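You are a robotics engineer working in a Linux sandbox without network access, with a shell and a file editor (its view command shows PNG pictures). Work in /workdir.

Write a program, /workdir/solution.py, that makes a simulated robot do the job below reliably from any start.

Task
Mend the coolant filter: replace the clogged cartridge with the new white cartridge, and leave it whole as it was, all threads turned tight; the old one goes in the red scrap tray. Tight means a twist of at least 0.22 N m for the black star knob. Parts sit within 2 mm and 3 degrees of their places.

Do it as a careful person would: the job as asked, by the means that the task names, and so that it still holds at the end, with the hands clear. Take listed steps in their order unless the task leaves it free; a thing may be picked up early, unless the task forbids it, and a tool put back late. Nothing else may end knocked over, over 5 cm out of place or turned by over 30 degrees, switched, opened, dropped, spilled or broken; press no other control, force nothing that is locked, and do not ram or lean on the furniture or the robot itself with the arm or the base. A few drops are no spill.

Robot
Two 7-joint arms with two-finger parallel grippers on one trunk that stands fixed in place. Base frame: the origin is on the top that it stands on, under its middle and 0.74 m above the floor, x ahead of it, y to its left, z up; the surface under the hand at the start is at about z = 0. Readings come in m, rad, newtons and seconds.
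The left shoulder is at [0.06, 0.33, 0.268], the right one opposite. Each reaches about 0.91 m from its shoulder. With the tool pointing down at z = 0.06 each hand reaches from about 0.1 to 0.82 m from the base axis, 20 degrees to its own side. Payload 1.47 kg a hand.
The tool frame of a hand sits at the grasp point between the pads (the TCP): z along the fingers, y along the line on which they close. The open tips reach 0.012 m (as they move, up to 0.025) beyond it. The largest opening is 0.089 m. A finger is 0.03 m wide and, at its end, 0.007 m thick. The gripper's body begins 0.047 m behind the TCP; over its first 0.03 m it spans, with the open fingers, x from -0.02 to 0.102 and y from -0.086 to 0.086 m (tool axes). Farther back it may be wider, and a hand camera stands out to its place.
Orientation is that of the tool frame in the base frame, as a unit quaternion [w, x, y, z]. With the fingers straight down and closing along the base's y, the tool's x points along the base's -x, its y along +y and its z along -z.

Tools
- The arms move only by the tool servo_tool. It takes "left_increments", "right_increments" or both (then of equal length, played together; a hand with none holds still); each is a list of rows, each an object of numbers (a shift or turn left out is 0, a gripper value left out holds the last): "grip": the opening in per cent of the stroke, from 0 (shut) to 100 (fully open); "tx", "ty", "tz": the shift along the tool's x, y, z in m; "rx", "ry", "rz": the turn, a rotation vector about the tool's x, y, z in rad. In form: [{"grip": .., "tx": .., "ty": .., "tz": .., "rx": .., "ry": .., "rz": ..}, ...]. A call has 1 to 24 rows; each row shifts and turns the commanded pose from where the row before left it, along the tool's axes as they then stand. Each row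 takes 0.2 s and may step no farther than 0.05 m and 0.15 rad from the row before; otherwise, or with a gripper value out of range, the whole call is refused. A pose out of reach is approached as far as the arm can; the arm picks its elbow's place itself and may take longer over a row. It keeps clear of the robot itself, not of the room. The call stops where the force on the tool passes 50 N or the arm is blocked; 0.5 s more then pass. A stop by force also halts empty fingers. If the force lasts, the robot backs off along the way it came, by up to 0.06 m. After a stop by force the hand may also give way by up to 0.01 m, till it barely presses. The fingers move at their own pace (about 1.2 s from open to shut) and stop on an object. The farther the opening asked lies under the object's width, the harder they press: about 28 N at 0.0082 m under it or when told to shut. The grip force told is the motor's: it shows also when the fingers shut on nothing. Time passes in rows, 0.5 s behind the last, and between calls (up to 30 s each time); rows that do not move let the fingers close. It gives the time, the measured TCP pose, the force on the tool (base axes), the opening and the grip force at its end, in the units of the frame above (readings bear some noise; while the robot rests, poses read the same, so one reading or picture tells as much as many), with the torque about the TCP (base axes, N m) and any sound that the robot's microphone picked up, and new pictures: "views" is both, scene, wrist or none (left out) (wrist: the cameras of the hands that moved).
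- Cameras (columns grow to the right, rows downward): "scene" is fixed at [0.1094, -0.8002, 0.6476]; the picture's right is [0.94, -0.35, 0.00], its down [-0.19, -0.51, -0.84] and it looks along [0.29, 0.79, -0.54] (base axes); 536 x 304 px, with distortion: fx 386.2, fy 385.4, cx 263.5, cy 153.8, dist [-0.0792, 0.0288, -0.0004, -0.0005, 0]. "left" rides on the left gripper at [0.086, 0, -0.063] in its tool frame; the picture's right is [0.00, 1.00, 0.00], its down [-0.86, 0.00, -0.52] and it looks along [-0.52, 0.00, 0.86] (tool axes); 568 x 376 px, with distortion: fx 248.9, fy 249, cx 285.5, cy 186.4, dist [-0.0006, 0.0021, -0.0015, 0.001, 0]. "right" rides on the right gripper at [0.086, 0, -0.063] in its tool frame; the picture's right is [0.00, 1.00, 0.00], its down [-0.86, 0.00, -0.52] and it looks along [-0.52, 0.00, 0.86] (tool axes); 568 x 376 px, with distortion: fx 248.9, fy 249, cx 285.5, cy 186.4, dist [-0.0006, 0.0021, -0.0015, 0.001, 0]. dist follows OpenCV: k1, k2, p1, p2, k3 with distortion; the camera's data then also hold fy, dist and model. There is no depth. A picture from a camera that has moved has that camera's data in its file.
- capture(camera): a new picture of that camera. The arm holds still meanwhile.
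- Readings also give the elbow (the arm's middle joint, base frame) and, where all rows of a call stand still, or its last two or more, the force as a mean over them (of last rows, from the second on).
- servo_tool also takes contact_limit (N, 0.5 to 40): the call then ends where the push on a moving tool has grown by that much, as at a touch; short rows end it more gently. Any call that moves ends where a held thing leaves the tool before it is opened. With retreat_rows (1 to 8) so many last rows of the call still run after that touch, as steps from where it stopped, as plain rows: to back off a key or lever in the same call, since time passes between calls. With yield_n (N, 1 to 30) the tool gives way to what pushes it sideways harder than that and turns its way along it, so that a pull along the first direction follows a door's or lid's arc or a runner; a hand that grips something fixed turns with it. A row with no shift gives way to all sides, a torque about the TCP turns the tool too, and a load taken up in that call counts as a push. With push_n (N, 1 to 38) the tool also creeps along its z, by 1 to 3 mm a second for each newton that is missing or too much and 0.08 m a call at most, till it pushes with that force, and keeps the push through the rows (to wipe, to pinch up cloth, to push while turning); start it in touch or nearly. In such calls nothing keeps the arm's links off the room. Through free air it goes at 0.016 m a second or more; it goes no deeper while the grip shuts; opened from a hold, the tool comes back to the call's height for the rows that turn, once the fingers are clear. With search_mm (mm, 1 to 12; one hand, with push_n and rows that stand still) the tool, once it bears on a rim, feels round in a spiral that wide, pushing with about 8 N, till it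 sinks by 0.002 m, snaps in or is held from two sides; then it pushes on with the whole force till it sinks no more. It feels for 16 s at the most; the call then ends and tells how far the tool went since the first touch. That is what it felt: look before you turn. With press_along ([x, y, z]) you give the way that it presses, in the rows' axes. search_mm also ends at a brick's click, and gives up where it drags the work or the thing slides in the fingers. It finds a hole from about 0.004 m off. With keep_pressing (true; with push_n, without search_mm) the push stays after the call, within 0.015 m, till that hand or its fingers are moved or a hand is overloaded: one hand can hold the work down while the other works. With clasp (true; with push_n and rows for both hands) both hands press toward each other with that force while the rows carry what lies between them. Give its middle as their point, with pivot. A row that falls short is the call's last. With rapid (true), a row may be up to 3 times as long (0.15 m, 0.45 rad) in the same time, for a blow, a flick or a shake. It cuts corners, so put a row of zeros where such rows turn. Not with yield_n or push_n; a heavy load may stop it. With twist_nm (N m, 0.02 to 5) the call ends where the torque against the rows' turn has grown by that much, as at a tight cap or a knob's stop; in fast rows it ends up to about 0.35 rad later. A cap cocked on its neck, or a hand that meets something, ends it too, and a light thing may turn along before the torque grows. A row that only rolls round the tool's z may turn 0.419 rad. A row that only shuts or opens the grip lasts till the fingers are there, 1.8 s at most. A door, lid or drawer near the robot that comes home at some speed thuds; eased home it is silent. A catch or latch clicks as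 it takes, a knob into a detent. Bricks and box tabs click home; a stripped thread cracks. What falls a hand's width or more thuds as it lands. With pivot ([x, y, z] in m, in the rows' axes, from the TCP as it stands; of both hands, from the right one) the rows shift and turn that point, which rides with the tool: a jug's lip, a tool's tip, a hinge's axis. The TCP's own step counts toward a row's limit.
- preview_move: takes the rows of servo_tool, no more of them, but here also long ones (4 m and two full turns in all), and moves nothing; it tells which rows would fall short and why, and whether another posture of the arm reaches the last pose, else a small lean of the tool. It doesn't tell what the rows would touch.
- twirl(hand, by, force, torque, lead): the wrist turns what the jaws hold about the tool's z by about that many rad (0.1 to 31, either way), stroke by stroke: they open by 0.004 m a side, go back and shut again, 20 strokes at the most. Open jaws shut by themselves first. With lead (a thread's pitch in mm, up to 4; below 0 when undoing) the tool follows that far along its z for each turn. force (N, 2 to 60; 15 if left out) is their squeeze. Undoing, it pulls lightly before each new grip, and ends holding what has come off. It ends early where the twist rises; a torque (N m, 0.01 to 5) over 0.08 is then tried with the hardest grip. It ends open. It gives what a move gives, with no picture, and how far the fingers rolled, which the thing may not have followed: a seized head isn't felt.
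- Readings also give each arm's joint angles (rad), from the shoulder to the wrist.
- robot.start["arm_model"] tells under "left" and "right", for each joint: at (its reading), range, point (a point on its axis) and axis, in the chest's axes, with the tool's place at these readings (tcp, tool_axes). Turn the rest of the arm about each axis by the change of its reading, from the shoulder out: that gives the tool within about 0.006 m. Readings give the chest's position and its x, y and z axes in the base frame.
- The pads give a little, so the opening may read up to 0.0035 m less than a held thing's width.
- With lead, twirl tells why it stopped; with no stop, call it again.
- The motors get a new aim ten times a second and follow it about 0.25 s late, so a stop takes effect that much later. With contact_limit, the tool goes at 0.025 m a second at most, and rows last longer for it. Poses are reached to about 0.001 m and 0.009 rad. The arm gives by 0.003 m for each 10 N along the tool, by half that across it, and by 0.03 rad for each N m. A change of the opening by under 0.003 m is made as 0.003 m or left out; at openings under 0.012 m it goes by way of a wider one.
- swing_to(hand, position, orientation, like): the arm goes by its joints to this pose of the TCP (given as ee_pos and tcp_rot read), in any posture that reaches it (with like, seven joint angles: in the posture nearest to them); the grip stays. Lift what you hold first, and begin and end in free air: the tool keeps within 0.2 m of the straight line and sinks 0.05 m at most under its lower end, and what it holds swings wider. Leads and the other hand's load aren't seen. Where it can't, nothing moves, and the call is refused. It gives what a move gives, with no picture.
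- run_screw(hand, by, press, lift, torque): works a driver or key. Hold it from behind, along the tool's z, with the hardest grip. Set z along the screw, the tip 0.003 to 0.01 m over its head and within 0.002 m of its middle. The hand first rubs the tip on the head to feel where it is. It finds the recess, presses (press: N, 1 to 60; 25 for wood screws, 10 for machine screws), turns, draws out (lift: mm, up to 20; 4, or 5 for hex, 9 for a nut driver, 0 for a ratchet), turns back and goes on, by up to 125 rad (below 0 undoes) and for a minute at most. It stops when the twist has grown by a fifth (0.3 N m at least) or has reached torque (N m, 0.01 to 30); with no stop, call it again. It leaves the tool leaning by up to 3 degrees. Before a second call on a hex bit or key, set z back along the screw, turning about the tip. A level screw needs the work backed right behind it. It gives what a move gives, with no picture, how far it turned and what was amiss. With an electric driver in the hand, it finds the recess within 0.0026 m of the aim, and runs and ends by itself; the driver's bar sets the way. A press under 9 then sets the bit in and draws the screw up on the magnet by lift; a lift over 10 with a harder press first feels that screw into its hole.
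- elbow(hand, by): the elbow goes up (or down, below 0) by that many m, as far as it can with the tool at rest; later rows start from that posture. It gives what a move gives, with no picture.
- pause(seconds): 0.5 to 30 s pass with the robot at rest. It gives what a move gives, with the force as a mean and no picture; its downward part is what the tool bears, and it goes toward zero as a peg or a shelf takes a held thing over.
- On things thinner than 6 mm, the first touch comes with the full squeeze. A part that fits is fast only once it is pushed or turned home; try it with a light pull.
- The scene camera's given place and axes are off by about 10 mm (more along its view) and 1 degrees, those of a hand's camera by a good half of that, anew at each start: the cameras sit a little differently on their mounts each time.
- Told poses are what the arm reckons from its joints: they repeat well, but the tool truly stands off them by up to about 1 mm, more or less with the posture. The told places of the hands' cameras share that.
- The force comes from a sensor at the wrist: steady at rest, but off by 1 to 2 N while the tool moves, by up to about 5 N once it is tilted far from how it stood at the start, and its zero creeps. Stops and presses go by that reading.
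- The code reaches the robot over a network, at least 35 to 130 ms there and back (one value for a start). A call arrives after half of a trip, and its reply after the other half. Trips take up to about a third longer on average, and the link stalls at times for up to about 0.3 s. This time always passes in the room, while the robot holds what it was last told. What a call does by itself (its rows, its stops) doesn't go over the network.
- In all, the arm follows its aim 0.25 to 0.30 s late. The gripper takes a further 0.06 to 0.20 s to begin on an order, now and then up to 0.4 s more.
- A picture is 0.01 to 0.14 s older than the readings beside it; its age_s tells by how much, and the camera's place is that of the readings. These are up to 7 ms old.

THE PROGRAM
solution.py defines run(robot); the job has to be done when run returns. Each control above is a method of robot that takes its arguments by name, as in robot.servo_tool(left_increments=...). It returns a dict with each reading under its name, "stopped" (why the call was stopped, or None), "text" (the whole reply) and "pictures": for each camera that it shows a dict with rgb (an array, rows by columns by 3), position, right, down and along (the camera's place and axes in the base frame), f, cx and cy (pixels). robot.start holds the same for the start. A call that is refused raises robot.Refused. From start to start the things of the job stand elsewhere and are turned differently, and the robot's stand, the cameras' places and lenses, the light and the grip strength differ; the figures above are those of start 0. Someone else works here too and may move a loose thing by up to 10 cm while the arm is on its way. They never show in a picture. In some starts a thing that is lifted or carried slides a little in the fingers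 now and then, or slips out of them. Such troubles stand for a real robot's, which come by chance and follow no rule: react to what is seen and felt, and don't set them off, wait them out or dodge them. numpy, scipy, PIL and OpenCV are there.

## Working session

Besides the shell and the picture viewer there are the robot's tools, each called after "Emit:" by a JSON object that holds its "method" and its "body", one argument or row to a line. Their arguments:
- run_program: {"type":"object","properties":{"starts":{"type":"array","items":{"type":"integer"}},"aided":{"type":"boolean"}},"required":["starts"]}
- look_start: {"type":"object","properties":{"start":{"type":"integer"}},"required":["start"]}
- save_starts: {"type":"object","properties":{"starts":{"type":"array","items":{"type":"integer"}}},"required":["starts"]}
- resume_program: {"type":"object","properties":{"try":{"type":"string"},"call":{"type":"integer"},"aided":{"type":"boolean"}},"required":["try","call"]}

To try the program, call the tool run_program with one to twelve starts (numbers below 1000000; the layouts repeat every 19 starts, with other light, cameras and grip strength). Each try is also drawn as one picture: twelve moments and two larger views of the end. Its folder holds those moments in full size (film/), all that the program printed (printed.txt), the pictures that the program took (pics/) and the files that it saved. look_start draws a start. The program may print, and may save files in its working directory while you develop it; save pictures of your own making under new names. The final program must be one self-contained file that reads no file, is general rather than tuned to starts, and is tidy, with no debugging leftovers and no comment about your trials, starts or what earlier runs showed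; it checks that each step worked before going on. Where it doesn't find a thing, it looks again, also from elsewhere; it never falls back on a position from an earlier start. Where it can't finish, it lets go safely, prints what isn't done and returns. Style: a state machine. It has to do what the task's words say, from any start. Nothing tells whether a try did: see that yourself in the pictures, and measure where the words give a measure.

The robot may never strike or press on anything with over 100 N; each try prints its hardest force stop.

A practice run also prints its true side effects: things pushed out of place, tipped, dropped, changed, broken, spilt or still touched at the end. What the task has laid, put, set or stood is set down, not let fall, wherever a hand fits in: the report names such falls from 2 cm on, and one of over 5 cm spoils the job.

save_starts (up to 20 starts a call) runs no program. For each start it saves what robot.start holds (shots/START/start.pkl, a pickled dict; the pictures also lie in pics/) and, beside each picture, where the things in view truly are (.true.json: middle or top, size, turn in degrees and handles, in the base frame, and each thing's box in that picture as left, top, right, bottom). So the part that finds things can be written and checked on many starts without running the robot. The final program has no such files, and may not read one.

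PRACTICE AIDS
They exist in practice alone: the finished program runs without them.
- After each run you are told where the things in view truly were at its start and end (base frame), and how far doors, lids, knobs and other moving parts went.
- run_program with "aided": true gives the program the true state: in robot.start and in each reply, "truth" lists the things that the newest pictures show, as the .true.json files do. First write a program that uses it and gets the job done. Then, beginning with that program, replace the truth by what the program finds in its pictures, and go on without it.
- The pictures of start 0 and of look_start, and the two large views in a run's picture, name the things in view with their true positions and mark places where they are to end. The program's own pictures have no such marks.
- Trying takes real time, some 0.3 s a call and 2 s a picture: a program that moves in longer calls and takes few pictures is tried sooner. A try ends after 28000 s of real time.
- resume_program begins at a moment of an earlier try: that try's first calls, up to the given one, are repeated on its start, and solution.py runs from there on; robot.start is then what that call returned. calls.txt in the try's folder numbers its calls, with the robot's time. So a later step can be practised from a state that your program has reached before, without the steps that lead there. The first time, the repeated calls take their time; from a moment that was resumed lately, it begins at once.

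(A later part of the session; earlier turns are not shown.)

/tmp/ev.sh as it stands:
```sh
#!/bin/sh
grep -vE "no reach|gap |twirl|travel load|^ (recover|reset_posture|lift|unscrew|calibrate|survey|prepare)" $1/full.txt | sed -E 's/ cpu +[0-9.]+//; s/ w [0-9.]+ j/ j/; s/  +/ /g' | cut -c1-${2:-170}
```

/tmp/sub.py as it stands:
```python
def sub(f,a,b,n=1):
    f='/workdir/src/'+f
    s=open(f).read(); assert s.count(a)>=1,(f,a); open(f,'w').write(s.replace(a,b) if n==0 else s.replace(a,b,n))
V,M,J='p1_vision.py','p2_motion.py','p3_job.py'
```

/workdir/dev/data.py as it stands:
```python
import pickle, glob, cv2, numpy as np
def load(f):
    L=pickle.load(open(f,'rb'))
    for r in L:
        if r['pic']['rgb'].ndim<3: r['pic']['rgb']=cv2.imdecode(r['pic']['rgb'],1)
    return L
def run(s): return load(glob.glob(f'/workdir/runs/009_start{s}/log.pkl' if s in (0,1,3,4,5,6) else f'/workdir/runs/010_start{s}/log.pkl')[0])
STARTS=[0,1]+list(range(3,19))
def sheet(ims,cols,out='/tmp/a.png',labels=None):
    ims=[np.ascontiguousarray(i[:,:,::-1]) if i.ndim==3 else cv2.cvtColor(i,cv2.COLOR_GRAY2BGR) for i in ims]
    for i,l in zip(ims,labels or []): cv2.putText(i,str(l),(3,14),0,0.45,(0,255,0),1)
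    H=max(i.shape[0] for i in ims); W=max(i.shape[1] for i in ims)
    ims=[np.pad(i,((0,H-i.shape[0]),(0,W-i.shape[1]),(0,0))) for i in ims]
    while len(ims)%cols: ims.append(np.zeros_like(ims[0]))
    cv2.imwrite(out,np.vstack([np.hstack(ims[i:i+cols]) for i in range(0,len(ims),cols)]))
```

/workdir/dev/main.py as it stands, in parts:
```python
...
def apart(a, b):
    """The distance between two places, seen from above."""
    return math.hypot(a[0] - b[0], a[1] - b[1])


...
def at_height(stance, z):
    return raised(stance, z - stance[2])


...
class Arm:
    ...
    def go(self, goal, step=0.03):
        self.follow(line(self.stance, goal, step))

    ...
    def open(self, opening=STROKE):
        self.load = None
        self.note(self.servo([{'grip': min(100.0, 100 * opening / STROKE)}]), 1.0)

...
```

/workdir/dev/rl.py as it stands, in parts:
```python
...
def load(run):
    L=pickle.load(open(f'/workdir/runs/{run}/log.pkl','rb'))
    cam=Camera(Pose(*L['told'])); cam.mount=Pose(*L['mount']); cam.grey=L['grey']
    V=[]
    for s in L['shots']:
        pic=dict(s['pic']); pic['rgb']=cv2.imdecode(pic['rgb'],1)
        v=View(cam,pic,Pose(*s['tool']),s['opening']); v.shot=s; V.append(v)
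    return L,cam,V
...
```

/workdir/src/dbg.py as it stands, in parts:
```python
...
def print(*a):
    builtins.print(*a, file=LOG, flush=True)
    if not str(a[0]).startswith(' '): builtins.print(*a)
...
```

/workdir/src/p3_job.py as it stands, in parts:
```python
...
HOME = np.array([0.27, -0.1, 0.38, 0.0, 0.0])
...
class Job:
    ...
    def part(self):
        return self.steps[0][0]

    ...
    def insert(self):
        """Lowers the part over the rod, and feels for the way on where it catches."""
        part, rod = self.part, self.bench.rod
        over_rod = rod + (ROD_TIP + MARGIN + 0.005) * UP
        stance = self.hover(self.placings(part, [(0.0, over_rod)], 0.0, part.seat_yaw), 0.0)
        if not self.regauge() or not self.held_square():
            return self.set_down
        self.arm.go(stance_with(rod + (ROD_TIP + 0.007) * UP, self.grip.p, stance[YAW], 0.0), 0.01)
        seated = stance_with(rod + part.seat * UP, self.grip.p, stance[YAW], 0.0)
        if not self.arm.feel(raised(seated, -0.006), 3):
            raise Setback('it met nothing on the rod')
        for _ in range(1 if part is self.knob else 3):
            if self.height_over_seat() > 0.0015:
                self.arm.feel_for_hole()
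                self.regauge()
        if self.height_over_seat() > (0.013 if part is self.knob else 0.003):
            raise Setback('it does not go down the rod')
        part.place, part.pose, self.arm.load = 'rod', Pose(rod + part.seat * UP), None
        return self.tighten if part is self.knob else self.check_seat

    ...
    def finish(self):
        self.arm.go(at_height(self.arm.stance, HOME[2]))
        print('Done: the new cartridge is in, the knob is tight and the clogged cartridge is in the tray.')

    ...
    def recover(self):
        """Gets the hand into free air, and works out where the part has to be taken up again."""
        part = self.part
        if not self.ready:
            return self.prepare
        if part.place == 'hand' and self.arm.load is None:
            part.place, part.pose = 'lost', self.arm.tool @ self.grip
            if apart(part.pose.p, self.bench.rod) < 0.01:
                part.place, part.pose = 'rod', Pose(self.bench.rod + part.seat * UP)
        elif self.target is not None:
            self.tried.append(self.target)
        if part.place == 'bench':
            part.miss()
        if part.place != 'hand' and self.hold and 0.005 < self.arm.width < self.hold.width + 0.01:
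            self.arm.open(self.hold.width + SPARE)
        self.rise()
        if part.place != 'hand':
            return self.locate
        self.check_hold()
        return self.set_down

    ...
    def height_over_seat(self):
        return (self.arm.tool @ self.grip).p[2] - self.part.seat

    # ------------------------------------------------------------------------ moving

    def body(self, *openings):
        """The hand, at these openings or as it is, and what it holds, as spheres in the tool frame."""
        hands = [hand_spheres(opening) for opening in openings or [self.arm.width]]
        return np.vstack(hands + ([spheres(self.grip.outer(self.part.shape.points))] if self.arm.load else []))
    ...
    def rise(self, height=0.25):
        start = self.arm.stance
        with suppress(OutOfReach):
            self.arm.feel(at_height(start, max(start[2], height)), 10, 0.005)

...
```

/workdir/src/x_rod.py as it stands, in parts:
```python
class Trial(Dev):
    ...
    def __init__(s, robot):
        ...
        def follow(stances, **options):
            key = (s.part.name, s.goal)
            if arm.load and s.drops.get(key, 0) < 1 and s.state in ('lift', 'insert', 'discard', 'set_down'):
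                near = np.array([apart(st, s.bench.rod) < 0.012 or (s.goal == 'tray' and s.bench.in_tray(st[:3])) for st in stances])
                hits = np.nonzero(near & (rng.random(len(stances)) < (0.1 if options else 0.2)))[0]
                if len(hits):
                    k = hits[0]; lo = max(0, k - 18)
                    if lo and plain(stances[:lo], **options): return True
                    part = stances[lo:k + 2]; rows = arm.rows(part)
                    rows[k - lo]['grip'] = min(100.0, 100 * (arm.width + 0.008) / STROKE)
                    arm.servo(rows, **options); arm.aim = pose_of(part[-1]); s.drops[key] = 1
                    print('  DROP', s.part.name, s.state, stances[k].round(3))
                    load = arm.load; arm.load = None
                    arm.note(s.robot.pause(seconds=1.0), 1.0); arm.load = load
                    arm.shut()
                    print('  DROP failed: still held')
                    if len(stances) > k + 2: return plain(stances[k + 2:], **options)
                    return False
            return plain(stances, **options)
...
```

```bash
cd /workdir; python - <<'E'
exec(open('/tmp/sub.py').read())
sub(J,"""        self.arm.go(at_height(self.arm.stance, HOME[2]))
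        print('Done""","""        with suppress(*self.troubles):
            self.rise(HOME[2])
        print('Done""")
sub(J,"""        if part.place == 'hand' and self.arm.load is None:
            part.place, part.pose = 'lost'""","""        if part.place == 'hand' and (self.arm.load is None or self.on_thread()):
            part.place, part.pose = 'lost'""")
sub(J,"""        if self.height_over_seat() > (0.013 if part is self.knob else 0.003):
            raise""","""        if self.height_over_seat() > 0.003 and not self.on_thread():
            raise""")
sub(J,"""        return (self.arm.tool @ self.grip).p[2] - self.part.seat
""","""        return (self.arm.tool @ self.grip).p[2] - self.part.seat

    def on_thread(self):
        \"\"\"Whether the held part is the knob, and so far down over the rod that the thread may have caught it.\"\"\"
        over_rod = apart((self.arm.tool @ self.grip).p, self.bench.rod) < 0.006
        return self.part is self.knob and over_rod and self.height_over_seat() < 0.013
""")
sub('x_rod.py',"""            key = (s.part.name, s.goal)
""","""            if not s.steps: return plain(stances, **options)
            key = (s.part.name, s.goal)
""")
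E
cd runs; /tmp/ev.sh 034_start254 170 | tail -70; ls 034_start254 034_start254/film
```

```text
 on_rod #86 NONE true [0.315, -0.12, 0.017] tilt 90 
 ranked 1.38 [ 0.315 -0.12 0.018] tilt 90.8 err [0.1, 0.0, 1.3] true tilt 90
 search star knob t 1073 [ 0.27 -0.1 0.38 -4.612 0.348] j [0.2, -0.4, 0.6, 1.9, -0.0, 1.8, 2.2]
 locate star knob t 1073 [ 0.27 -0.1 0.38 -4.612 0.348] j [0.2, -0.4, 0.6, 1.9, -0.0, 1.8, 2.2]
 hover [ 0.317 -0.122 0.062 -0.784 0. ] room -14
 draw_clear star knob t 1122 [ 0.317 -0.121 0.099 -0.78 -0.006] j [1.0, -0.3, -0.4, 2.7, -0.2, 0.7, -1.6]
star knob: the fingertips did not meet it
 locate star knob t 1128 [ 0.318 -0.121 0.217 -0.781 -0. ] j [1.0, -0.5, -0.3, 2.5, -0.2, 1.1, -1.5]
 ranked 0.89 [ 0.315 -0.12 0.018] tilt 90.3 err [-0.2, 0.0, 1.3] true tilt 90
 on_rod #93 NONE true [0.315, -0.12, 0.017] tilt 90 
 ranked 1.22 [0.127 0.147 0.018] tilt 50.8 err [-187.5, 267.3, 1.3] true tilt 90
 search star knob t 1194 [ 0.27 -0.1 0.38 -4.408 0.35 ] j [0.6, -0.4, 0.3, 2.0, -0.2, 1.8, 2.2]
 hover [ 0.129 0.145 0.035 -1.068 0.5 ] room -10
 spot #97 NONE true [0.315, -0.12, 0.017] tilt 90 
 locate star knob t 1236 [ 0.129 0.145 0.106 -1.07 0.499] j [1.6, 0.1, -0.2, 2.4, 1.0, 0.4, -1.6]
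star knob: it is not where it was expected
 locate star knob t 1244 [ 0.129 0.145 0.25 -1.07 0.499] j [1.5, -0.2, -0.2, 2.3, 0.5, 0.7, -1.1]
 ranked 1.04 [0.106 0.19 0.022] tilt 91.0 err [-208.8, 310.3, 5.1] true tilt 90
 on_rod #101 NONE true [0.315, -0.12, 0.017] tilt 90 
 ranked 1.16 [ 0.314 -0.12 0.018] tilt 90.7 err [-0.6, 0.2, 1.2] true tilt 90
 ranked 1.16 [ 0.314 -0.12 0.018] tilt 90.7 err [-0.6, 0.2, 1.2] true tilt 90
 ranked 1.25 [ 0.314 -0.119 0.018] tilt 90.1 err [-0.8, 1.1, 1.3] true tilt 90
 search star knob t 1414 [ 0.27 0.12 0.381 -4.205 0.35 ] j [1.0, 0.3, 0.4, 1.2, -0.4, 1.9, 2.4]
 hover [ 0.321 -0.125 0.032 -3.919 -0.26 ] room -26
 spot #111 [ 0.316 -0.121 0.018] tilt 89.3 err [0.9, -0.6, 1.3] true tilt 90 share 0.71
 locate star knob t 1451 [ 0.321 -0.125 0.168 -3.918 -0.261] j [0.6, -0.3, -0.1, 2.6, 0.3, 1.0, 1.1]
 hover [ 0.322 -0.127 0.032 -3.924 -0.26 ] room -26
 grasp star knob t 1457 [ 0.323 -0.126 0.083 -3.919 -0.266] j [0.6, -0.1, -0.1, 2.7, 0.4, 0.7, 1.0]
star knob: the fingers met something on the way down
 locate star knob t 1465 [ 0.323 -0.126 0.25 -3.92 -0.264] j [0.5, -0.4, -0.0, 2.4, 0.2, 1.3, 1.2]
 ranked 0.97 [ 0.314 -0.12 0.018] tilt 91.0 err [-0.5, 0.4, 1.4] true tilt 90
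 on_rod #115 NONE true [0.315, -0.12, 0.017] tilt 90 
 ranked 1.09 [0.126 0.148 0.018] tilt 50.6 err [-188.8, 268.2, 1.3] true tilt 90
 ranked 1.09 [0.126 0.148 0.018] tilt 50.6 err [-188.8, 268.2, 1.3] true tilt 90
 ranked 1.11 [ 0.314 -0.119 0.018] tilt 90.0 err [-0.8, 0.9, 1.3] true tilt 90
 ranked 1.11 [ 0.314 -0.119 0.018] tilt 90.0 err [-0.8, 0.9, 1.3] true tilt 90
 ranked 1.27 [ 0.126 -0.887 0.018] tilt 89.7 err [-189.1, -767.4, 1.3] true tilt 90
 search star knob t 1748 [ 0.25 -0.62 0.261 -6.432 0.35 ] j [-1.7, -0.3, 0.8, 2.2, -0.0, 1.4, 2.3]
 hover [ 0.117 -0.88 0.033 -7.026 -0.5 ] room 19
 spot #131 NONE true [0.315, -0.12, 0.017] tilt 90 
 locate star knob t 1786 [ 0.118 -0.879 0.082 -7.026 -0.5 ] j [-2.0, 0.4, 0.5, 2.2, 0.6, 0.3, 1.8]
star knob: it is not where it was expected
 locate star knob t 1795 [ 0.118 -0.88 0.25 -7.026 -0.499] j [-2.0, 0.1, 0.4, 2.1, 0.5, 0.8, 2.0]
 ranked 1.08 [ 0.376 -0.927 0.018] tilt 90.3 err [60.5, -806.9, 1.3] true tilt 90
 on_rod #135 NONE true [0.315, -0.12, 0.017] tilt 90 
 ranked 1.11 [0.132 0.161 0.018] tilt 50.8 err [-182.9, 280.8, 1.3] true tilt 90
 ranked 1.11 [0.132 0.161 0.018] tilt 50.8 err [-182.9, 280.8, 1.3] true tilt 90
 ranked 1.11 [0.132 0.161 0.018] tilt 50.8 err [-182.9, 280.8, 1.3] true tilt 90
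 ranked 1.11 [0.132 0.161 0.018] tilt 50.8 err [-182.9, 280.8, 1.3] true tilt 90
 ranked 1.11 [0.132 0.161 0.018] tilt 50.8 err [-182.9, 280.8, 1.3] true tilt 90
 search star knob t 2078 [ 0.25 -0.62 0.261 -6.23 0.35 ] j [-1.6, -0.4, 0.7, 2.2, -0.1, 1.4, 2.2]
 locate star knob t 2078 [ 0.25 -0.62 0.261 -6.23 0.35 ] j [-1.6, -0.4, 0.7, 2.2, -0.1, 1.4, 2.2]
 hover [ 0.132 0.165 0.062 -1.538 0. ] room 9
 draw_clear star knob t 2146 [ 0.132 0.165 0.041 -1.539 0. ] j [0.6, 0.6, 0.9, 2.1, -0.6, 0.8, 0.3]
star knob: the fingertips did not meet it
 locate star knob t 2157 [ 0.132 0.166 0.25 -1.543 0.003] j [0.3, 0.2, 1.2, 1.9, -0.2, 1.2, -0.0]
 ranked 1.02 [0.102 0.189 0.015] tilt 180.0 err [-213.4, 308.6, -1.5] true tilt 90
 on_rod #154 NONE true [0.315, -0.12, 0.017] tilt 90 
 ranked 1.07 [ 0.314 -0.12 0.018] tilt 90.7 err [-1.0, 0.2, 1.2] true tilt 90
 ranked 1.07 [ 0.314 -0.12 0.018] tilt 90.7 err [-1.0, 0.2, 1.2] true tilt 90
 ranked 1.12 [0.087 0.06 0.018] tilt 51.4 err [-228.1, 180.4, 1.3] true tilt 90
 ranked 1.12 [0.087 0.06 0.018] tilt 51.4 err [-228.1, 180.4, 1.3] true tilt 90
 ranked 1.12 [0.087 0.06 0.018] tilt 51.4 err [-228.1, 180.4, 1.3] true tilt 90
 search star knob t 2440 [ 0.25 -0.62 0.26 -6.334 0.349] j [-1.2, -0.3, 0.3, 2.2, -0.2, 1.4, 2.4]
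 hover [0.083 0.06 0.036 0.042 0. ] room -10
 spot #170 NONE true [0.315, -0.12, 0.017] tilt 90 
 locate star knob t 2486 [ 0.083 0.06 0.233 0.043 -0. ] j [1.1, -0.3, 0.4, 2.3, 0.1, 1.1, -1.8]
star knob: it is not where it was expected
Not done: star knob onto the filter, knob tightened.
 give_up star knob t 2490 [ 0.082 0.06 0.25 0.043 -0. ] j [1.1, -0.3, 0.4, 2.3, 0.1, 1.2, -1.8]
034_start254:
calls.txt
film
film.png
full.txt
log.pkl
pics
printed.txt
solution.py

034_start254/film:
00_0s.png
01_39s.png
02_83s.png
03_250s.png
04_440s.png
05_604s.png
06_749s.png
07_1051s.png
08_1465s.png
09_1897s.png
10_2224s.png
11_2490s.png
```

```bash
cd /workdir; sed -n 1,200p src/p1_vision.py; cat src/dbg.py
```

```text
"""Replaces the cartridge of the coolant filter, using the right arm and its hand camera.

The filter is a stack on a threaded rod: cartridge, retainer, housing and star knob. The state
machine in Job takes it apart, puts the clogged cartridge in the tray and builds it up again.
"""
import math
from contextlib import suppress
from dataclasses import dataclass, field, replace
from functools import cached_property, lru_cache, reduce

import cv2
import numpy as np
from scipy.optimize import least_squares
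from scipy.spatial.transform import Rotation

UP = np.array([0.0, 0.0, 1.0])


class Setback(Exception):
    """A step did not work out."""


class OutOfReach(Setback):
    """The arm can't get there from its present posture."""


# ---------------------------------------------------------------------------- geometry

def turn(rotvec):
    return Rotation.from_rotvec(rotvec).as_matrix()


def wrap(angle):
    return (angle + math.pi) % (2 * math.pi) - math.pi


def toward(angle):
    return np.array([math.cos(angle), math.sin(angle), 0.0])


def apart(a, b):
    """The distance between two places, seen from above."""
    return math.hypot(a[0] - b[0], a[1] - b[1])


def level_grid(low, high, cell, z=0.0):
    x, y = np.meshgrid(np.arange(low[0], high[0], cell), np.arange(low[1], high[1], cell), indexing='ij')
    return np.dstack([x, y, np.full_like(x, z)])


class Pose:
    """A frame: its origin p and its axes, the columns of R."""

    def __init__(self, p, R=None):
        self.p = np.array(p, float)
        self.R = np.eye(3) if R is None else R

    def __matmul__(self, other):
        return Pose(self.outer(other.p), self.R @ other.R)

    @property
    def axis(self):
        return self.R[:, 2]

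    @property
    def tilt(self):
        return math.acos(np.clip(self.R[2, 2], -1, 1))

    def inverse(self):
        return Pose(-self.R.T @ self.p, self.R.T)

    def outer(self, points):
        return points @ self.R.T + self.p

    def inner(self, points):
        return (points - self.p) @ self.R

    def nudged(self, twist):
        return Pose(self.p + twist[:3], turn(twist[3:]) @ self.R)

    def twist_to(self, other):
        return np.r_[other.p - self.p, Rotation.from_matrix(other.R @ self.R.T).as_rotvec()]


# ---------------------------------------------------------------------------- the parts

ANGLES = np.linspace(0, 2 * math.pi, 60, endpoint=False)
CIRCLE = np.stack([np.cos(ANGLES), np.sin(ANGLES), 0 * ANGLES], 1)
LOBE = 2 * math.pi / 5


def rims(*circles, notch=0.0):
    """Points on circles (radius, height in mm) round the z axis, notched five times for a star."""
    dip = notch * (1 - np.cos(5 * ANGLES))[:, None] / 2
    return np.concatenate([CIRCLE * (r - dip) + UP * z for r, z in circles]) / 1000


@dataclass
class Hold:
    """A way to pinch a part: how far up its axis, how wide it is there, and what ledge the fingers stay above."""
    height: float
    width: float
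    ledge: float = 0.0


@dataclass
class Shape:
    """A part's looks: convex pieces (tone, points) and round marks (tone, radius, height, side) on its ends.

    It can rest at the tilts in rests (degrees), and rights itself from a lean of up to steady (rad).
    """
    tone: str
    pieces: list
    marks: list
    rests: tuple
    steady: float
    standing: Hold
    lying: Hold
    inverted: Hold
    star: bool = False

    @cached_property
    def points(self):
        return np.concatenate([points for _, points in self.pieces])

    @property
    def height(self):
        return self.points[:, 2].max()

    @property
    def radius(self):
        return self.points[:, 0].max()

    def middle(self, pose):
        return pose.outer(UP * self.height / 2)

    def hold(self, pose):
        return self.standing if pose.tilt < 0.35 else self.inverted if pose.tilt > 2.9 else self.lying

    def resting(self, xy, floor, tilt=0.0, heading=0.0):
        """The pose with the part's middle over xy and its top tilted toward the heading."""
        R = turn(UP * heading) @ turn([0, tilt, 0])
        return Pose([*(xy[:2] - R[:2, 2] * self.height / 2), floor - (self.points @ R[2]).min()], R)


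KNOB = Shape(
    'dark',
    [('dark', rims((9.1, 0), (9.1, 12))),
     ('dark', rims((16.5, 11.2), (18.3, 13), (18.3, 21.1), (16.5, 22.9), notch=4))],
    [('yellow', 5.8, 23, 1)],
    (0, 51, 90, 180), 0.45, Hold(0.0166, 0.034), Hold(0.017, 0.034), Hold(0.003, 0.018, 0.011), star=True)
HOUSING = Shape(
    'blue',
    [('blue', rims((27.8, 0), (27.8, 84.4), (24.1, 88.4)))],
    [('dark', 4.4, 88.5, 1), ('dark', 25, 0, -1)],
    (0, 90, 180), 0.4, Hold(0.0664, 0.056), Hold(0.05, 0.056), Hold(0.022, 0.056))
RETAINER = Shape(
    'yellow',
    [('yellow', rims((8, 0), (8, 5.4))), ('yellow', rims((17.8, 5.4), (17.8, 9.3))),
     ('yellow', rims((10.6, 9.3), (10.6, 20.4), (9.6, 21.4)))],
    [('dark', 4.3, 21.2, 1), ('dark', 4.3, 0, -1)],
    (0, 121, 180), 0.9, Hold(0.0215, 0.022, 0.009), Hold(0.0075, 0.036), Hold(0.0075, 0.036))
CARTRIDGE = Shape(
    'dark',
    [('dark', rims((20.9, 0), (20.9, 4.6))), (None, rims((20, 4.6), (20, 59.4))),
     ('dark', rims((20.9, 59.4), (20.9, 64)))],
    [('dark', 8.8, 64, 1), ('dark', 8.8, 0, -1)],
    (0, 90), 0.45, Hold(0.052, 0.041), Hold(0.034, 0.041), Hold(0.012, 0.041))

BASE_TOP = 0.042
ROD_TIP = 0.143
KNOB_TOP = 0.154
PITCH_MM = 1.25
TIGHT = 0.4
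PROOF = 0.3
TRAY_SIZE = np.array([0.17, 0.13])
TRAY_RIM = 0.035
TRAY_FLOOR = 0.004


@dataclass(eq=False)
class Part:
    """A loose part. Its place is 'rod', 'bench', 'tray', 'hand' or 'lost'; seat is its height on the rod."""
    name: str
    shape: Shape
    seat: float
    place: str = 'rod'
    pose: Pose = None
    yaw: float = None
    seat_yaw: float = None
    missed_at: list = field(default_factory=list)

    @property
    def points(self):
        return self.pose.outer(self.shape.points)

    @property
    def middle(self):
        return self.shape.middle(self.pose)



# ---- dev only
import pickle, builtins, traceback, time
LOG = open('full.txt', 'w')
def print(*a):
    builtins.print(*a, file=LOG, flush=True)
    if not str(a[0]).startswith(' '): builtins.print(*a)
NAMES = {'star knob': 'black star knob', 'housing': 'blue filter housing', 'retainer': 'yellow retainer', 'clogged cartridge': 'clogged cartridge', 'new cartridge': 'white cartridge'}
SHOTS = []
np.set_printoptions(precision=4, suppress=True, linewidth=200)
def mm(x): return (np.asarray(x) * 1e3).round(1).tolist()
class Dev(Job):
    def __init__(s, robot):
        super().__init__(robot); s.state = ''; s.T = {}
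        for n in 'prepare survey calibrate take_stock locate search draw_clear grasp unscrew lift set_down discard check_tray insert check_seat tighten check_knob finish recover reset_posture give_up'.split():
            setattr(s, n, s.traced(n, getattr(s, n)))
    def traced(s, n, f):
        def g():
            s.state = n; t0 = time.process_time()
            try: return f()
            finally: print(' %-11s %-17s t %5.0f cpu %4.1f' % (n, s.part.name if s.steps else '', s.arm.reply['t'], time.process_time() - t0), s.arm.stance.round(3), 'w', s.arm.width, 'j', np.round(s.arm.joints, 1).tolist())
        return g
    def look(s):
        v = super().look(); truth = s.arm.reply.get('truth', [])
        s.T.update({t['name']: t for t in truth}); s.seen = [t['name'] for t in truth]
        pic = dict(v.picture); pic['rgb'] = cv2.imencode('.png', pic['rgb'])[1]
        SHOTS.append(dict(state=s.state, part=s.part.name, pic=pic, tool=(v.tool.p, v.tool.R), opening=v.opening, truth=truth, t=s.arm.reply['t'],
                          pose=None if s.part.pose is None else (s.part.pose.p, s.part.pose.R), grip=None if s.grip is None else (s.grip.p, s.grip.R)))
        return v
    def err(s, part, pose):
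        t = s.T.get(NAMES[part.name])
        if pose is None: return 'NONE' + ('' if t is None else ' true %s tilt %s' % (t['centre'], t['tilt']))
        out = '%s tilt %.1f' % (part.shape.middle(pose).round(3), math.degrees(pose.tilt))
        return out if t is None else out + ' err %s true tilt %s%s' % (mm(part.shape.middle(pose) - t['centre']), t['tilt'], '' if t['name'] in s.seen else ' UNSEEN')
    def spot(s, part, view):
        p = super().spot(part, view)
        if part.place != 'rod': print('    spot #%d' % (len(SHOTS) - 1), s.err(part, p), '' if p is None else 'share %.2f' % fit(part.shape, p, view, sliding(part.shape, p), (2, 2))[0])
        return p
    def on_rod(s, part, view):
        p = super().on_rod(part, view); print('    on_rod #%d' % (len(SHOTS) - 1), s.err(part, p), '' if p is None else 'over seat %.1f' % ((p.p[2] - part.seat) * 1e3)); return p
    def regauge(s, *a):
        g = s.grip; ok = super().regauge(*a)
        print('    regauge #%d' % (len(SHOTS) - 1), ok, 'slide', mm(s.grip.p - g.p), s.err(s.part, s.arm.tool @ s.grip), 'over seat %.1f' % (s.height_over_seat() * 1e3)); return ok
    def height_over_seat(s):
        h = super().height_over_seat(); print('      gap %.1f' % (h * 1e3), 'foot off', mm(((s.arm.tool @ s.grip).p - s.bench.rod)[:2])); return h
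    def look_for_tray(s):
        p = super().look_for_tray(); t = s.T.get('red scrap tray'); print('    tray #%d' % (len(SHOTS) - 1), p.p, t and t['centre']); return p
    def take_stock(s):
        r = super().take_stock(); k = s.T.get('black star knob'); t = s.T.get('red scrap tray'); s.seen = list(s.T)
        print('    rod', s.bench.rod, k and mm(s.bench.rod[:2] - k['centre'][:2]), 'mount', s.camera.told.twist_to(s.camera.mount), 'tray', s.bench.tray.p, t and t['centre'], 'new', s.new.place, s.err(s.new, s.new.pose))
        return r
    def draw_clear(s):
        before = s.part.middle; r = super().draw_clear(); print("    DRAW", s.part.name, before.round(3), "hand", mm((s.part.middle - before)[:2])); return r
    def standing_out(s, part, finds, views):
        r = super().standing_out(part, finds, views); print('    ranked %.2f' % r[0], s.err(part, r[1])); return r
    def route(s, goal):
        s.legs = super().route(goal); return s.legs
    def travel(s, goal):
        legs = s.route(goal); body = s.body(); col = s.bench.columns(s.part)
        if s.arm.load or min(s.bench.clearance(l, body, col) for l in legs) < .003:
            print('      travel', 'load' if s.arm.load else 'TIGHT', [round(1e3 * s.bench.clearance(l, body, col)) for l in legs], 'z', (np.vstack(legs)[:, 2] * 100).round().astype(int).tolist())
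        super().travel(goal)
    def hover(s, options, height, *o):
        st = super().hover(options, height, *o)
        print('      hover', st.round(3), 'room %.0f' % (1e3 * s.room(st, *o))); return st
_reaches = Arm.reaches
def reaches(s, stances):
    picks = np.unique(np.linspace(0, len(stances) - 1, 24).round().astype(int))
    text = s.robot.preview_move(**{f'{s.side}_increments': s.rows(stances[picks])})['text']
    ok = 'every row is in reach' in text
    if not ok: print('      no reach', stances[-1].round(2), text[-200:].replace('\n', ' '))
    return ok
Arm.reaches = reaches
_twirl = Arm.twirl
def twirl(s, **k):
    r = _twirl(s, **k); print('      twirl', s.tool.p, s.reply['fingers rolled'], r); return r
Arm.twirl = twirl
_rest = Arm.rest
def rest(s, **k):
    r = _rest(s, **k)
    if not k: print('      torque', r['right_wrist_torque'])
    return r
Arm.rest = rest
def run(robot):
    job = (Trial if 'Trial' in globals() else Dev)(robot)
    try: job.run()
    except Exception: print('CRASH', traceback.format_exc())
    finally:
        c = job.camera
        pickle.dump(dict(shots=SHOTS, told=(c.told.p, c.told.R), mount=(c.mount.p, c.mount.R), grey=c.grey, rod=job.bench.rod), open('log.pkl', 'wb'))
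```

```bash
cd /workdir/runs; /tmp/ev.sh 034_start254 190 | sed -n '/DROP star knob insert/,$p' | head -50; cat 034_start254/printed.txt | tail -30; sed -n 200,584p ../src/p1_vision.py
```

```text
 DROP star knob insert [ 0.261 -0.15 0.193 -0.587 0. ]
 insert star knob t 701 [ 0.261 -0.151 0.193 -0.582 -0.001] j [0.7, -0.7, 0.0, 2.7, 0.0, 1.1, -1.9]
star knob: it slipped out of the fingers
 hover [ 0.26 -0.15 0.162 -0.628 0. ] room 93
 on_rod #62 NONE true [0.315, -0.12, 0.017] tilt 90 
 locate star knob t 707 [ 0.26 -0.15 0.212 -0.629 0. ] j [0.7, -0.7, 0.0, 2.7, 0.0, 1.2, -1.8]
star knob: it is not where it was expected
 locate star knob t 710 [ 0.26 -0.15 0.25 -0.631 0.001] j [0.7, -0.7, 0.0, 2.6, 0.0, 1.3, -1.8]
 ranked 1.56 [ 0.315 -0.12 0.018] tilt 89.9 err [-0.1, 0.1, 1.3] true tilt 90
 search star knob t 726 [ 0.26 -0.15 0.241 -4.71 0.35 ] j [0.4, -0.5, 0.5, 2.4, -0.0, 1.4, 2.3]
 hover [ 0.323 -0.128 0.033 -3.929 -0.5 ] room -27
 spot #66 [ 0.316 -0.12 0.018] tilt 88.4 err [1.3, -0.4, 1.4] true tilt 90 share 0.66
 locate star knob t 751 [ 0.323 -0.128 0.169 -3.928 -0.5 ] j [0.6, -0.3, -0.2, 2.5, 0.4, 1.1, 0.9]
 hover [ 0.314 -0.123 0.062 -0.275 0. ] room -8
 draw_clear star knob t 769 [ 0.314 -0.122 0.084 -0.275 0.001] j [1.0, -0.2, -0.3, 2.7, -0.1, 0.6, -2.1]
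star knob: the fingertips did not meet it
 locate star knob t 778 [ 0.314 -0.122 0.25 -0.275 -0. ] j [1.0, -0.5, -0.3, 2.4, -0.1, 1.2, -2.1]
 ranked 1.10 [ 0.315 -0.12 0.018] tilt 90.2 err [-0.2, 0.2, 1.3] true tilt 90
 on_rod #70 NONE true [0.315, -0.12, 0.017] tilt 90 
 ranked 1.48 [ 0.314 -0.12 0.018] tilt 90.7 err [-0.8, 0.2, 1.2] true tilt 90
 search star knob t 842 [ 0.27 -0.1 0.38 -4.41 0.349] j [0.6, -0.4, 0.3, 2.0, -0.2, 1.8, 2.2]
 hover [ 0.323 -0.128 0.032 -3.901 -0.5 ] room -27
 spot #74 [ 0.316 -0.121 0.018] tilt 89.0 err [1.4, -0.6, 1.3] true tilt 90 share 0.66
 locate star knob t 880 [ 0.323 -0.128 0.169 -3.902 -0.499] j [0.7, -0.2, -0.3, 2.5, 0.4, 1.1, 0.9]
 hover [ 0.324 -0.129 0.033 -3.937 -0.5 ] room -27
 grasp star knob t 884 [ 0.325 -0.129 0.139 -3.941 -0.498] j [0.7, -0.2, -0.3, 2.5, 0.5, 1.0, 0.9]
star knob: the fingers met something on the way down
 locate star knob t 889 [ 0.325 -0.129 0.25 -3.941 -0.498] j [0.7, -0.4, -0.3, 2.4, 0.4, 1.3, 1.1]
 ranked 1.01 [ 0.315 -0.12 0.018] tilt 90.5 err [-0.2, -0.0, 1.3] true tilt 90
 on_rod #78 NONE true [0.315, -0.12, 0.017] tilt 90 
 ranked 1.36 [0.127 0.148 0.018] tilt 50.7 err [-187.6, 268.0, 1.3] true tilt 90
 search star knob t 961 [ 0.27 -0.1 0.38 -4.511 0.35 ] j [0.3, -0.4, 0.5, 2.0, -0.1, 1.8, 2.2]
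 hover [ 0.127 0.148 0.036 -1.107 0.26 ] room -7
 spot #82 NONE true [0.315, -0.12, 0.017] tilt 90 
 locate star knob t 1003 [ 0.127 0.149 0.105 -1.107 0.26 ] j [1.1, 0.1, 0.3, 2.4, 0.3, 0.5, -0.9]
star knob: it is not where it was expected
 locate star knob t 1011 [ 0.127 0.149 0.25 -1.108 0.261] j [1.1, -0.1, 0.3, 2.2, 0.2, 0.9, -0.8]
 ranked 1.06 [0.106 0.19 0.022] tilt 89.9 err [-209.0, 310.5, 5.2] true tilt 90
 on_rod #86 NONE true [0.315, -0.12, 0.017] tilt 90 
 ranked 1.38 [ 0.315 -0.12 0.018] tilt 90.8 err [0.1, 0.0, 1.3] true tilt 90
 search star knob t 1073 [ 0.27 -0.1 0.38 -4.612 0.348] j [0.2, -0.4, 0.6, 1.9, -0.0, 1.8, 2.2]
 locate star knob t 1073 [ 0.27 -0.1 0.38 -4.612 0.348] j [0.2, -0.4, 0.6, 1.9, -0.0, 1.8, 2.2]
 hover [ 0.317 -0.122 0.062 -0.784 0. ] room -14
 draw_clear star knob t 1122 [ 0.317 -0.121 0.099 -0.78 -0.006] j [1.0, -0.3, -0.4, 2.7, -0.2, 0.7, -1.6]
star knob: the fingertips did not meet it
 locate star knob t 1128 [ 0.318 -0.121 0.217 -0.781 -0. ] j [1.0, -0.5, -0.3, 2.5, -0.2, 1.1, -1.5]
 ranked 0.89 [ 0.315 -0.12 0.018] tilt 90.3 err [-0.2, 0.0, 1.3] true tilt 90
 on_rod #93 NONE true [0.315, -0.12, 0.017] tilt 90 
 ranked 1.22 [0.127 0.147 0.018] tilt 50.8 err [-187.5, 267.3, 1.3] true tilt 90
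 search star knob t 1194 [ 0.27 -0.1 0.38 -4.408 0.35 ] j [0.6, -0.4, 0.3, 2.0, -0.2, 1.8, 2.2]
star knob: it slipped out of the fingers
housing: it slipped out of the fingers
clogged cartridge: it slipped out of the fingers
new cartridge: it slipped out of the fingers
retainer: it slipped out of the fingers
housing: it slipped out of the fingers
star knob: it slipped out of the fingers
star knob: it is not where it was expected
star knob: the fingertips did not meet it
star knob: the fingers met something on the way down
star knob: it is not where it was expected
star knob: the fingertips did not meet it
star knob: it is not where it was expected
star knob: the fingers met something on the way down
star knob: it is not where it was expected
star knob: the fingertips did not meet it
star knob: it is not where it was expected
Not done: star knob onto the filter, knob tightened.

    @property
    def top(self):
        return self.points[:, 2].max()

    @property
    def yaws(self):
        """The headings of the hand at which the fingers close square on the part."""
        R, hold = self.pose.R, self.shape.hold(self.pose)
        if hold is self.shape.lying:
            return math.atan2(R[1, 2], R[0, 2]) + np.array([0, math.pi])
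        if hold is self.shape.standing and self.shape.star:
            return math.atan2(R[1, 0], R[0, 0]) + np.arange(10) * LOBE / 2
        return (self.yaw or 0.0) + ANGLES[::3]

    def miss(self):
        self.place = 'lost'
        self.missed_at.append(self.middle)

    def misses(self, pose):
        """How often the part could not be taken at that place."""
        return sum(apart(place, self.shape.middle(pose)) < 0.02 for place in self.missed_at)


# ---------------------------------------------------------------------------- the hand's camera

SHARP = 0.04


def fingertip(opening):
    """How far the tips reach past the TCP: they swing back as the fingers open."""
    return np.interp(opening, [0.0, 0.02, 0.042, 0.056, 0.072, 0.089], [0.025, 0.025, 0.024, 0.0216, 0.018, 0.012])


def finger_boxes(opening):
    tip, inside = fingertip(opening), opening / 2
    boxes = []
    for half, near, far, back, front in ((0.016, -0.0005, 0.008, -0.06, 0.001), (0.016, 0.0, 0.014, -0.06, -0.018),
                                         (0.019, 0.004, 0.028, -0.09, -0.04), (0.019, 0.0, 0.055, -0.12, -0.06)):
        low, high = np.array([-half, inside + near, tip + back]), np.array([half, inside + far, tip + front])
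        boxes += [(low, high), (low * [1, -1, 1], high * [1, -1, 1])]
    return boxes


def picture_pose(picture):
    axes = np.column_stack([picture['right'], picture['down'], picture['along']])
    return Pose(picture['position'], Rotation.from_matrix(axes).as_matrix())


def sample(image, uv):
    flat = uv.reshape(-1, uv.shape[-2], 2).astype(np.float32)
    return cv2.remap(image, flat, None, cv2.INTER_LINEAR).reshape(uv.shape[:-1] + image.shape[2:])


class Camera:
    """Where the camera sits on the tool, as told and as measured, and how the bare bench looks to it."""

    def __init__(self, told):
        self.told = self.mount = told
        self.grey = None

    def balance(self, views):
        middles = [view.picture['rgb'][40:230, 150:420].reshape(-1, 3) for view in views]
        self.grey = np.median(np.concatenate(middles), 0)

    def calibrate(self, sightings, point):
        """Fits the mount and a point to its pixels in several views. Gives the point, or None if too few agree."""
        def misses(x):
            self.mount = self.told.nudged(x[:6])
            return np.array([view.project(point + [*x[6:], 0]) - uv for view, uv in sightings])

        def residuals(x):
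            return np.r_[misses(x).ravel() / 0.3, x[:6] / 0.01]

        while len(sightings) >= 7:
            best = least_squares(residuals, np.zeros(8), x_scale=0.001, loss='soft_l1').x
            sizes = np.linalg.norm(misses(best), axis=1)
            if sizes.max() < 2.0:
                return point + [*best[6:], 0]
            sightings = [sighting for sighting, size in zip(sightings, sizes) if size < sizes.max()]
        self.mount = self.told
        return None


class View:
    """A picture, with the tool's pose and opening when it was taken."""

    def __init__(self, camera, picture, tool, opening):
        self.camera, self.picture, self.tool, self.opening = camera, picture, tool, opening

    @property
    def eye(self):
        return self.tool @ self.camera.mount

    @property
    @lru_cache(maxsize=2)
    def rgb(self):
        return (self.picture['rgb'] / self.camera.grey).astype(np.float32)

    @property
    @lru_cache(maxsize=2)
    def light(self):
        return cv2.GaussianBlur(self.rgb.max(2), (0, 0), 3) + 0.15

    @cached_property
    def bare(self):
        """255 where the picture shows the bare bench: wide, smooth and grey."""
        rgb = cv2.GaussianBlur(self.rgb, (0, 0), 1.2)
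        level = rgb.mean(2)
        grey = (np.ptp(rgb, axis=2) < 0.1 * level + 0.02) & (level > 0.5) & (level < 1.45)
        smooth = np.hypot(*np.gradient(level)) < 0.035 * level
        mask = cv2.morphologyEx((grey & smooth).astype(np.uint8), cv2.MORPH_OPEN, np.ones((5, 5)))
        count, labels, stats, _ = cv2.connectedComponentsWithStats(mask, connectivity=4)
        return np.uint8(255) * ((stats[:, cv2.CC_STAT_AREA] > 8000) & (np.arange(count) > 0))[labels]

    def project(self, points):
        local = self.eye.inner(points)
        x, y = np.moveaxis(local[..., :2] / np.maximum(local[..., 2:], 0.01), -1, 0)
        lens = self.picture
        k1, k2, p1, p2, _ = lens['dist']
        rr = np.minimum(x * x + y * y, 3.0)
        radial = 1 + k1 * rr + k2 * rr * rr
        u = x * radial + 2 * p1 * x * y + p2 * (rr + 2 * x * x)
        v = y * radial + 2 * p2 * x * y + p1 * (rr + 2 * y * y)
        return np.stack([u * lens['f'] + lens['cx'], v * lens['fy'] + lens['cy']], -1)

    def shows(self, points):
        """Tells for each point whether it lies in the picture and clear of the fingers."""
        uv = self.project(points)
        shown = np.all((uv > 3) & (uv < np.array(self.picture['rgb'].shape[1::-1]) - 4), -1)
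        eye = self.camera.mount.p
        rays = self.tool.inner(points) - eye
        rays[np.abs(rays) < 1e-9] = 1e-9
        for low, high in finger_boxes(self.opening):
            a, b = (low - eye) / rays, (high - eye) / rays
            enter, leave = np.minimum(a, b).max(-1), np.maximum(a, b).min(-1)
            shown &= ~((enter < leave) & (enter < 1) & (leave > 0))
        return shown

    def shows_bare(self, points):
        return self.shows(points) & (sample(self.bare, self.project(points)) > 127)

    def tone(self, name):
        red, green, blue = np.moveaxis(self.rgb, -1, 0)
        return {'dark': -self.rgb.max(2), 'blue': blue - red, 'yellow': green - blue}[name]

    @lru_cache(maxsize=8)
    def slopes(self, name, blur):
        return np.dstack(np.gradient(cv2.GaussianBlur(self.tone(name), (0, 0), blur))[::-1]) * max(1.0, blur)

    def contrast(self, name, uv, normals, blur=0.7):
        """How steeply a tone falls off along the normals."""
        return -(sample(self.slopes(name, blur), uv) * normals).sum(-1)

    def brightness(self, uv):
        return np.maximum(sample(self.light, uv), 0.15)


# ---------------------------------------------------------------------------- finding things in pictures

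def outline(shape, pose, view, spacing=3.0):
    """The edges that a part should show: a list of (tone, points, outward normals in the picture)."""
    eye = view.eye.p
    bodies = [(tone, pose.outer(points)) for tone, points in shape.pieces]
    for tone, radius, height, side in shape.marks:
        points = pose.outer(rims((radius, height)))
        sight = eye - points[0]
        if side * (sight @ pose.axis) > 0.25 * np.linalg.norm(sight):
            bodies.append((tone, points))
    hulls = []
    for tone, points in bodies:
        uv = view.project(points)
        order = cv2.convexHull(uv.astype(np.float32), returnPoints=False)[:, 0]
        sides = np.roll(uv[order], -1, 0) - uv[order]
        lengths = np.linalg.norm(sides, axis=1) + 1e-9
        hulls.append((tone, points[order], uv[order], lengths, sides[:, ::-1] * [1, -1] / lengths[:, None]))
    edges = []
    for i, (tone, corners, _, lengths, normals) in enumerate(hulls):
        if tone is None:
            continue
        ends = np.cumsum(lengths)
        along = np.linspace(0, ends[-1], int(np.clip(ends[-1] / spacing, 12, 400)), endpoint=False)
        k = np.searchsorted(ends, along)
        rest = ((ends[k] - along) / lengths[k])[:, None]
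        points = corners[k] * rest + np.roll(corners, -1, 0)[k] * (1 - rest)
        keep = np.ones(len(points), bool)
        for j in (i - 1, i + 1):
            if 0 <= j and max(i, j) < len(shape.pieces):
                other, _, other_uv, _, other_normals = hulls[j]
                free = ((view.project(points)[:, None] - other_uv) * other_normals).sum(2).max(1) > 0.3
                if other != tone:
                    free |= (pose.inner(points)[:, :2] * ((eye - points) @ pose.R)[:, :2]).sum(1) > 0
                keep &= free
        if keep.any():
            edges.append((tone, points[keep], normals[k][keep]))
    return edges


def edge_offsets(view, tone, uv, normals, reach):
    """For each point the offset (px) and the contrast of the best edge along its normal."""
    steps = np.arange(-reach - 0.5, reach + 0.6, 0.5)
    contrast = view.contrast(tone, uv[:, None] + steps[:, None] * normals[:, None], normals[:, None])
    contrast /= view.brightness(uv)[:, None]
    middle = contrast[:, 1:-1]
    peaks = np.where((middle >= contrast[:, :-2]) & (middle > contrast[:, 2:]), middle, 0)
    k = (peaks * np.exp(-0.5 * (steps[1:-1] / reach) ** 2)).argmax(1)
    row = np.arange(len(uv))
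    before, at, after = contrast[row, k], contrast[row, k + 1], contrast[row, k + 2]
    shift = np.clip(0.5 * (after - before) / np.maximum(2 * at - before - after, 1e-6), -1, 1)
    return steps[k + 1] + 0.5 * shift, peaks[row, k]


def fit(shape, guess, view, freedom, reaches=(5, 4, 3, 2, 2), shown=0.6):
    """Moves a part's pose till its outline lies on the picture's edges.

    The rows of freedom are the twists that the pose may take, each as long as is to be expected.
    Gives the share of the outline that was found, of which at least `shown` counts, and the pose.
    """
    amounts, pose, share = np.zeros(len(freedom)), guess, 0.0
    for reach in reaches:
        slopes, offsets, contrasts, total = [], [], [], 0
        for tone, points, normals in outline(shape, pose, view):
            total += len(points)
            keep = view.shows(points)
            if keep.any():
                points, normals = points[keep], normals[keep]
                uv = view.project(points)
                moves = freedom[:, None, :3] + np.cross(freedom[:, None, 3:], points - pose.p)
                slopes.append(((view.project(points + 0.01 * moves) - uv) * normals).sum(2).T / 0.01)
                offset, contrast = edge_offsets(view, tone, uv, normals, reach)
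                offsets.append(offset)
                contrasts.append(contrast)
        if not slopes:
            return 0.0, pose
        slopes, offsets = np.concatenate(slopes), np.concatenate(offsets)
        trust = np.clip(np.concatenate(contrasts) / SHARP, 0, 1)
        step = np.zeros(len(freedom))
        for _ in range(4):
            weighted = slopes.T * trust ** 2 / (1 + ((offsets - slopes @ step) / (0.35 * reach)) ** 2) ** 2
            step = np.linalg.solve(weighted @ slopes + np.eye(len(step)), weighted @ offsets - amounts)
        amounts += step
        pose = guess.nudged(amounts @ freedom)
        share = float(np.sum(trust * np.exp(-0.5 * (offsets - slopes @ step) ** 2)) / max(len(trust), shown * total))
    return share, pose


def about(point, pose, shifts, turns):
    """Twists for a pose: plain shifts, and turns round a point."""
    return np.array([np.r_[shift, 0, 0, 0] for shift in shifts]
                    + [np.r_[np.cross(spin, pose.p - point), spin] for spin in turns])


def sliding(shape, pose):
    """The freedom of a part that rests on a level surface."""
    shifts, turns = [[0.006, 0, 0], [0, 0.006, 0]], [0.3 * UP]
    if shape.hold(pose) is shape.lying:
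        shifts.append(0.001 * UP)
        turns += [0.05 * np.cross(UP, pose.axis), 0.3 * pose.axis]
    return about(shape.middle(pose), pose, shifts, turns)


def blobs(view, shape, around, span, z):
    """The places on a level where the picture shows patches of a part's tone and size, the plainest first."""
    cell = 0.004
    grid = level_grid(around[:2] - span, around[:2] + span, cell, z)
    seen = view.shows(grid).astype(np.float32)
    image = -np.log(view.rgb.max(2) + 0.1) if shape.tone == 'dark' else view.tone(shape.tone) / view.light
    value = sample(image, view.project(grid))

    def mean(width):
        total, weight = (cv2.GaussianBlur(layer, (0, 0), width / cell) for layer in (value * seen, seen))
        return total / (weight + 1e-3)

    response = (mean(0.4 * shape.radius) - mean(1.5 * shape.radius)) * seen
    peaks = (response == cv2.dilate(response, np.ones((9, 9)))) & (response > 0.05)
    return grid[peaks][np.argsort(-response[peaks])]


def match(shape, view, place, floor, rests):
    """Tries the ways that a part can rest near a place, and gives the likeliest poses."""
    span = min(0.036, 0.6 * shape.height)
    shifts = level_grid([-span, -span], [span + 1e-6, span + 1e-6], 0.003).reshape(-1, 1, 3)
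    scale = view.picture['f'] / np.linalg.norm(place - view.eye.p)
    found = []
    for tilt in rests:
        headings = range(0, 360, 15) if tilt % 180 else range(0, 72, 18) if shape.star else [0]
        scored = []
        for heading in headings:
            pose = shape.resting(place, floor, math.radians(tilt), math.radians(heading))
            hits = []
            for tone, points, normals in outline(shape, pose, view, 0.004 * scale):
                uv = view.project(points + shifts)
                contrast = view.contrast(tone, uv, normals, max(1, round(0.0015 * scale))) / view.brightness(uv)
                hits.append(np.clip(contrast / (1.5 * SHARP), -0.5, 1))
            score = np.concatenate(hits, 1).mean(1)
            scored.append((score.max(), Pose(pose.p + shifts[score.argmax(), 0], pose.R)))
        found += best_first(scored)[:4 if tilt % 180 else 1]
    poses = [pose for score, pose in found if score > 0.3]
    if shape.star:
        poses += [pose @ Pose([0, 0, 0], turn(UP * LOBE / 2)) for pose in poses if shape.hold(pose) is shape.lying]
    return poses


def best_first(scored):
    return sorted(scored, key=lambda entry: -entry[0])


def find(shape, view, around, span, floor_at, rests, count):
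    """The likely poses of a part, as (share of its outline found, pose). floor_at gives None where it can't be."""
    places = blobs(view, shape, around, span, (floor_at(around) or 0.0) + 0.7 * shape.height)
    places = [place for place in places if floor_at(place) is not None][:count]
    guesses = [guess for place in places for guess in match(shape, view, place, floor_at(place), rests)]
    found = [fit(shape, guess, view, sliding(shape, guess)) for guess in guesses]
    return best_first((share, pose) for share, pose in found if floor_at(shape.middle(pose)) is not None)


def agreed(shape, finds, tolerance):
    """Ranks the finds of several views by the shares of the two views that show them best."""
    def alike(a, b):
        return apart(shape.middle(a), shape.middle(b)) < tolerance and abs(a.tilt - b.tilt) < 0.3

    ranked = []
    for found in finds:
        for share, pose in found:
            others = [s for other in finds if other is not found for s, p in other if alike(pose, p)]
            ranked.append((share + min(share, max(others, default=0.0)), pose))
    return best_first(ranked)


def brass_ring(view, near):
    """The pixel at the middle of the brass insert in the knob on top of the housing, or None."""
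    housings = find(replace(HOUSING, marks=[]), view, near, 0.08, lambda place: BASE_TOP, (0,), 3)
    if not housings:
        return None
    spokes, axis = CIRCLE[::2], housings[0][1].p[:2]
    places = level_grid(axis - 0.012, axis + 0.012, 0.0005, KNOB_TOP).reshape(-1, 1, 3)
    yellow = view.tone('yellow')
    inner, outer = (sample(yellow, view.project(places + radius * spokes)) for radius in (0.0048, 0.009))
    score = np.minimum(inner, 0.5).mean(1) - np.abs(outer).mean(1)
    middle, radius = places[score.argmax(), 0].copy(), 0.0056
    steps = np.linspace(-0.002, 0.002, 41)
    for _ in range(4):
        uv = view.project(middle + spokes[:, None] * (radius + steps)[:, None])
        normals = uv[:, -1] - uv[:, 0]
        normals /= np.linalg.norm(normals, axis=1)[:, None]
        edges = steps[view.contrast('yellow', uv, normals[:, None]).argmax(1)]
        change = np.linalg.lstsq(np.c_[spokes[:, :2], np.ones(len(spokes))], edges, rcond=None)[0]
        middle[:2] += change[:2]
        radius += change[2]
    sound = score.max() > 0.05 and 0.0045 < radius < 0.0072 and view.shows(middle + 0.006 * spokes).all()
    return view.project(middle) if sound else None


def is_clogged(view, pose):
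    """Tells whether a cartridge's pleats are brown; None if too little of them shows."""
    points = pose.outer(rims((20, 15), (20, 25), (20, 35), (20, 45)))
    sight = view.eye.p - points
    facing = (sight * ((pose.inner(points) * [1, 1, 0]) @ pose.R.T)).sum(1) > 0.003 * np.linalg.norm(sight, axis=1)
    points = points[facing & view.shows(points)]
    if len(points) < 10:
        return None
    red, _, blue = np.median(sample(view.rgb, view.project(points)), 0)
    return bool(red - blue > 0.28 * (red + blue))


def find_tray(views, around, span):
    """The pose of the red tray, or None."""
    cell = 0.005
    grid = level_grid(around[:2] - span, around[:2] + span, cell, TRAY_RIM - 0.005)
    evidence = np.zeros(grid.shape[:2], np.float32)
    for view in views:
        red, green, blue = np.moveaxis(sample(view.rgb, view.project(grid)), -1, 0)
        evidence += view.shows(grid) & (red > 2 * np.maximum(green, blue)) & (red > 0.2)
        evidence -= 2 * view.shows_bare(grid)
    evidence = np.clip(evidence, -1, 1)
    offsets = level_grid([-0.11, -0.11], [0.111, 0.111], cell)
    pull = 0.02 * np.linalg.norm(grid[..., :2] - around[:2], axis=2) / span
    found = []
    for angle in np.radians(range(0, 180, 6)):
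        R = turn(UP * angle)
        inside = np.all(np.abs(offsets @ R)[..., :2] < TRAY_SIZE / 2, -1).astype(np.float32)
        score = cv2.filter2D(evidence, -1, inside / inside.sum(), borderType=cv2.BORDER_CONSTANT) - pull
        found.append((score.max(), Pose(grid.reshape(-1, 3)[score.argmax()] * [1, 1, 0], R)))
    score, pose = best_first(found)[0]
    return pose if score > 0.25 else None
```

```bash
cd /workdir/dev; cat rl.py | head -40; python - <<'E'
import pickle, cv2, numpy as np
L=pickle.load(open('../runs/034_start254/log.pkl','rb'))
print(L['rod'])
ims=[]
for i in (62,66,70,111):
    s=L['shots'][i]; im=cv2.imdecode(s['pic']['rgb'],1)[:,:,::-1]
    ims.append(im)
cv2.imwrite('/tmp/a.png',np.vstack([np.hstack(ims[:2]),np.hstack(ims[2:])]))
print([ (t['name'],t['centre'],t.get('size'),t.get('turn')) for t in L['shots'][70]['truth']])
E
```

```text
"""load a dev run's log as views"""
from main import *
import pickle
from data import sheet
np.set_printoptions(precision=4,suppress=True,linewidth=170)
def load(run):
    L=pickle.load(open(f'/workdir/runs/{run}/log.pkl','rb'))
    cam=Camera(Pose(*L['told'])); cam.mount=Pose(*L['mount']); cam.grey=L['grey']
    V=[]
    for s in L['shots']:
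        pic=dict(s['pic']); pic['rgb']=cv2.imdecode(pic['rgb'],1)
        v=View(cam,pic,Pose(*s['tool']),s['opening']); v.shot=s; V.append(v)
    return L,cam,V
def draw(v,items=()):
    im=v.picture['rgb'].copy()
    for shape,pose,col in items:
        for tone,pts,n in outline(shape,pose,v):
            for u in v.project(pts): cv2.circle(im,(int(round(u[0])),int(round(u[1]))),0,col,-1)
    return im
[ 0.26016498 -0.15012937  0.        ]Traceback (most recent call last):
  File "<stdin>", line 9, in <module>
KeyError: 'centre'
```

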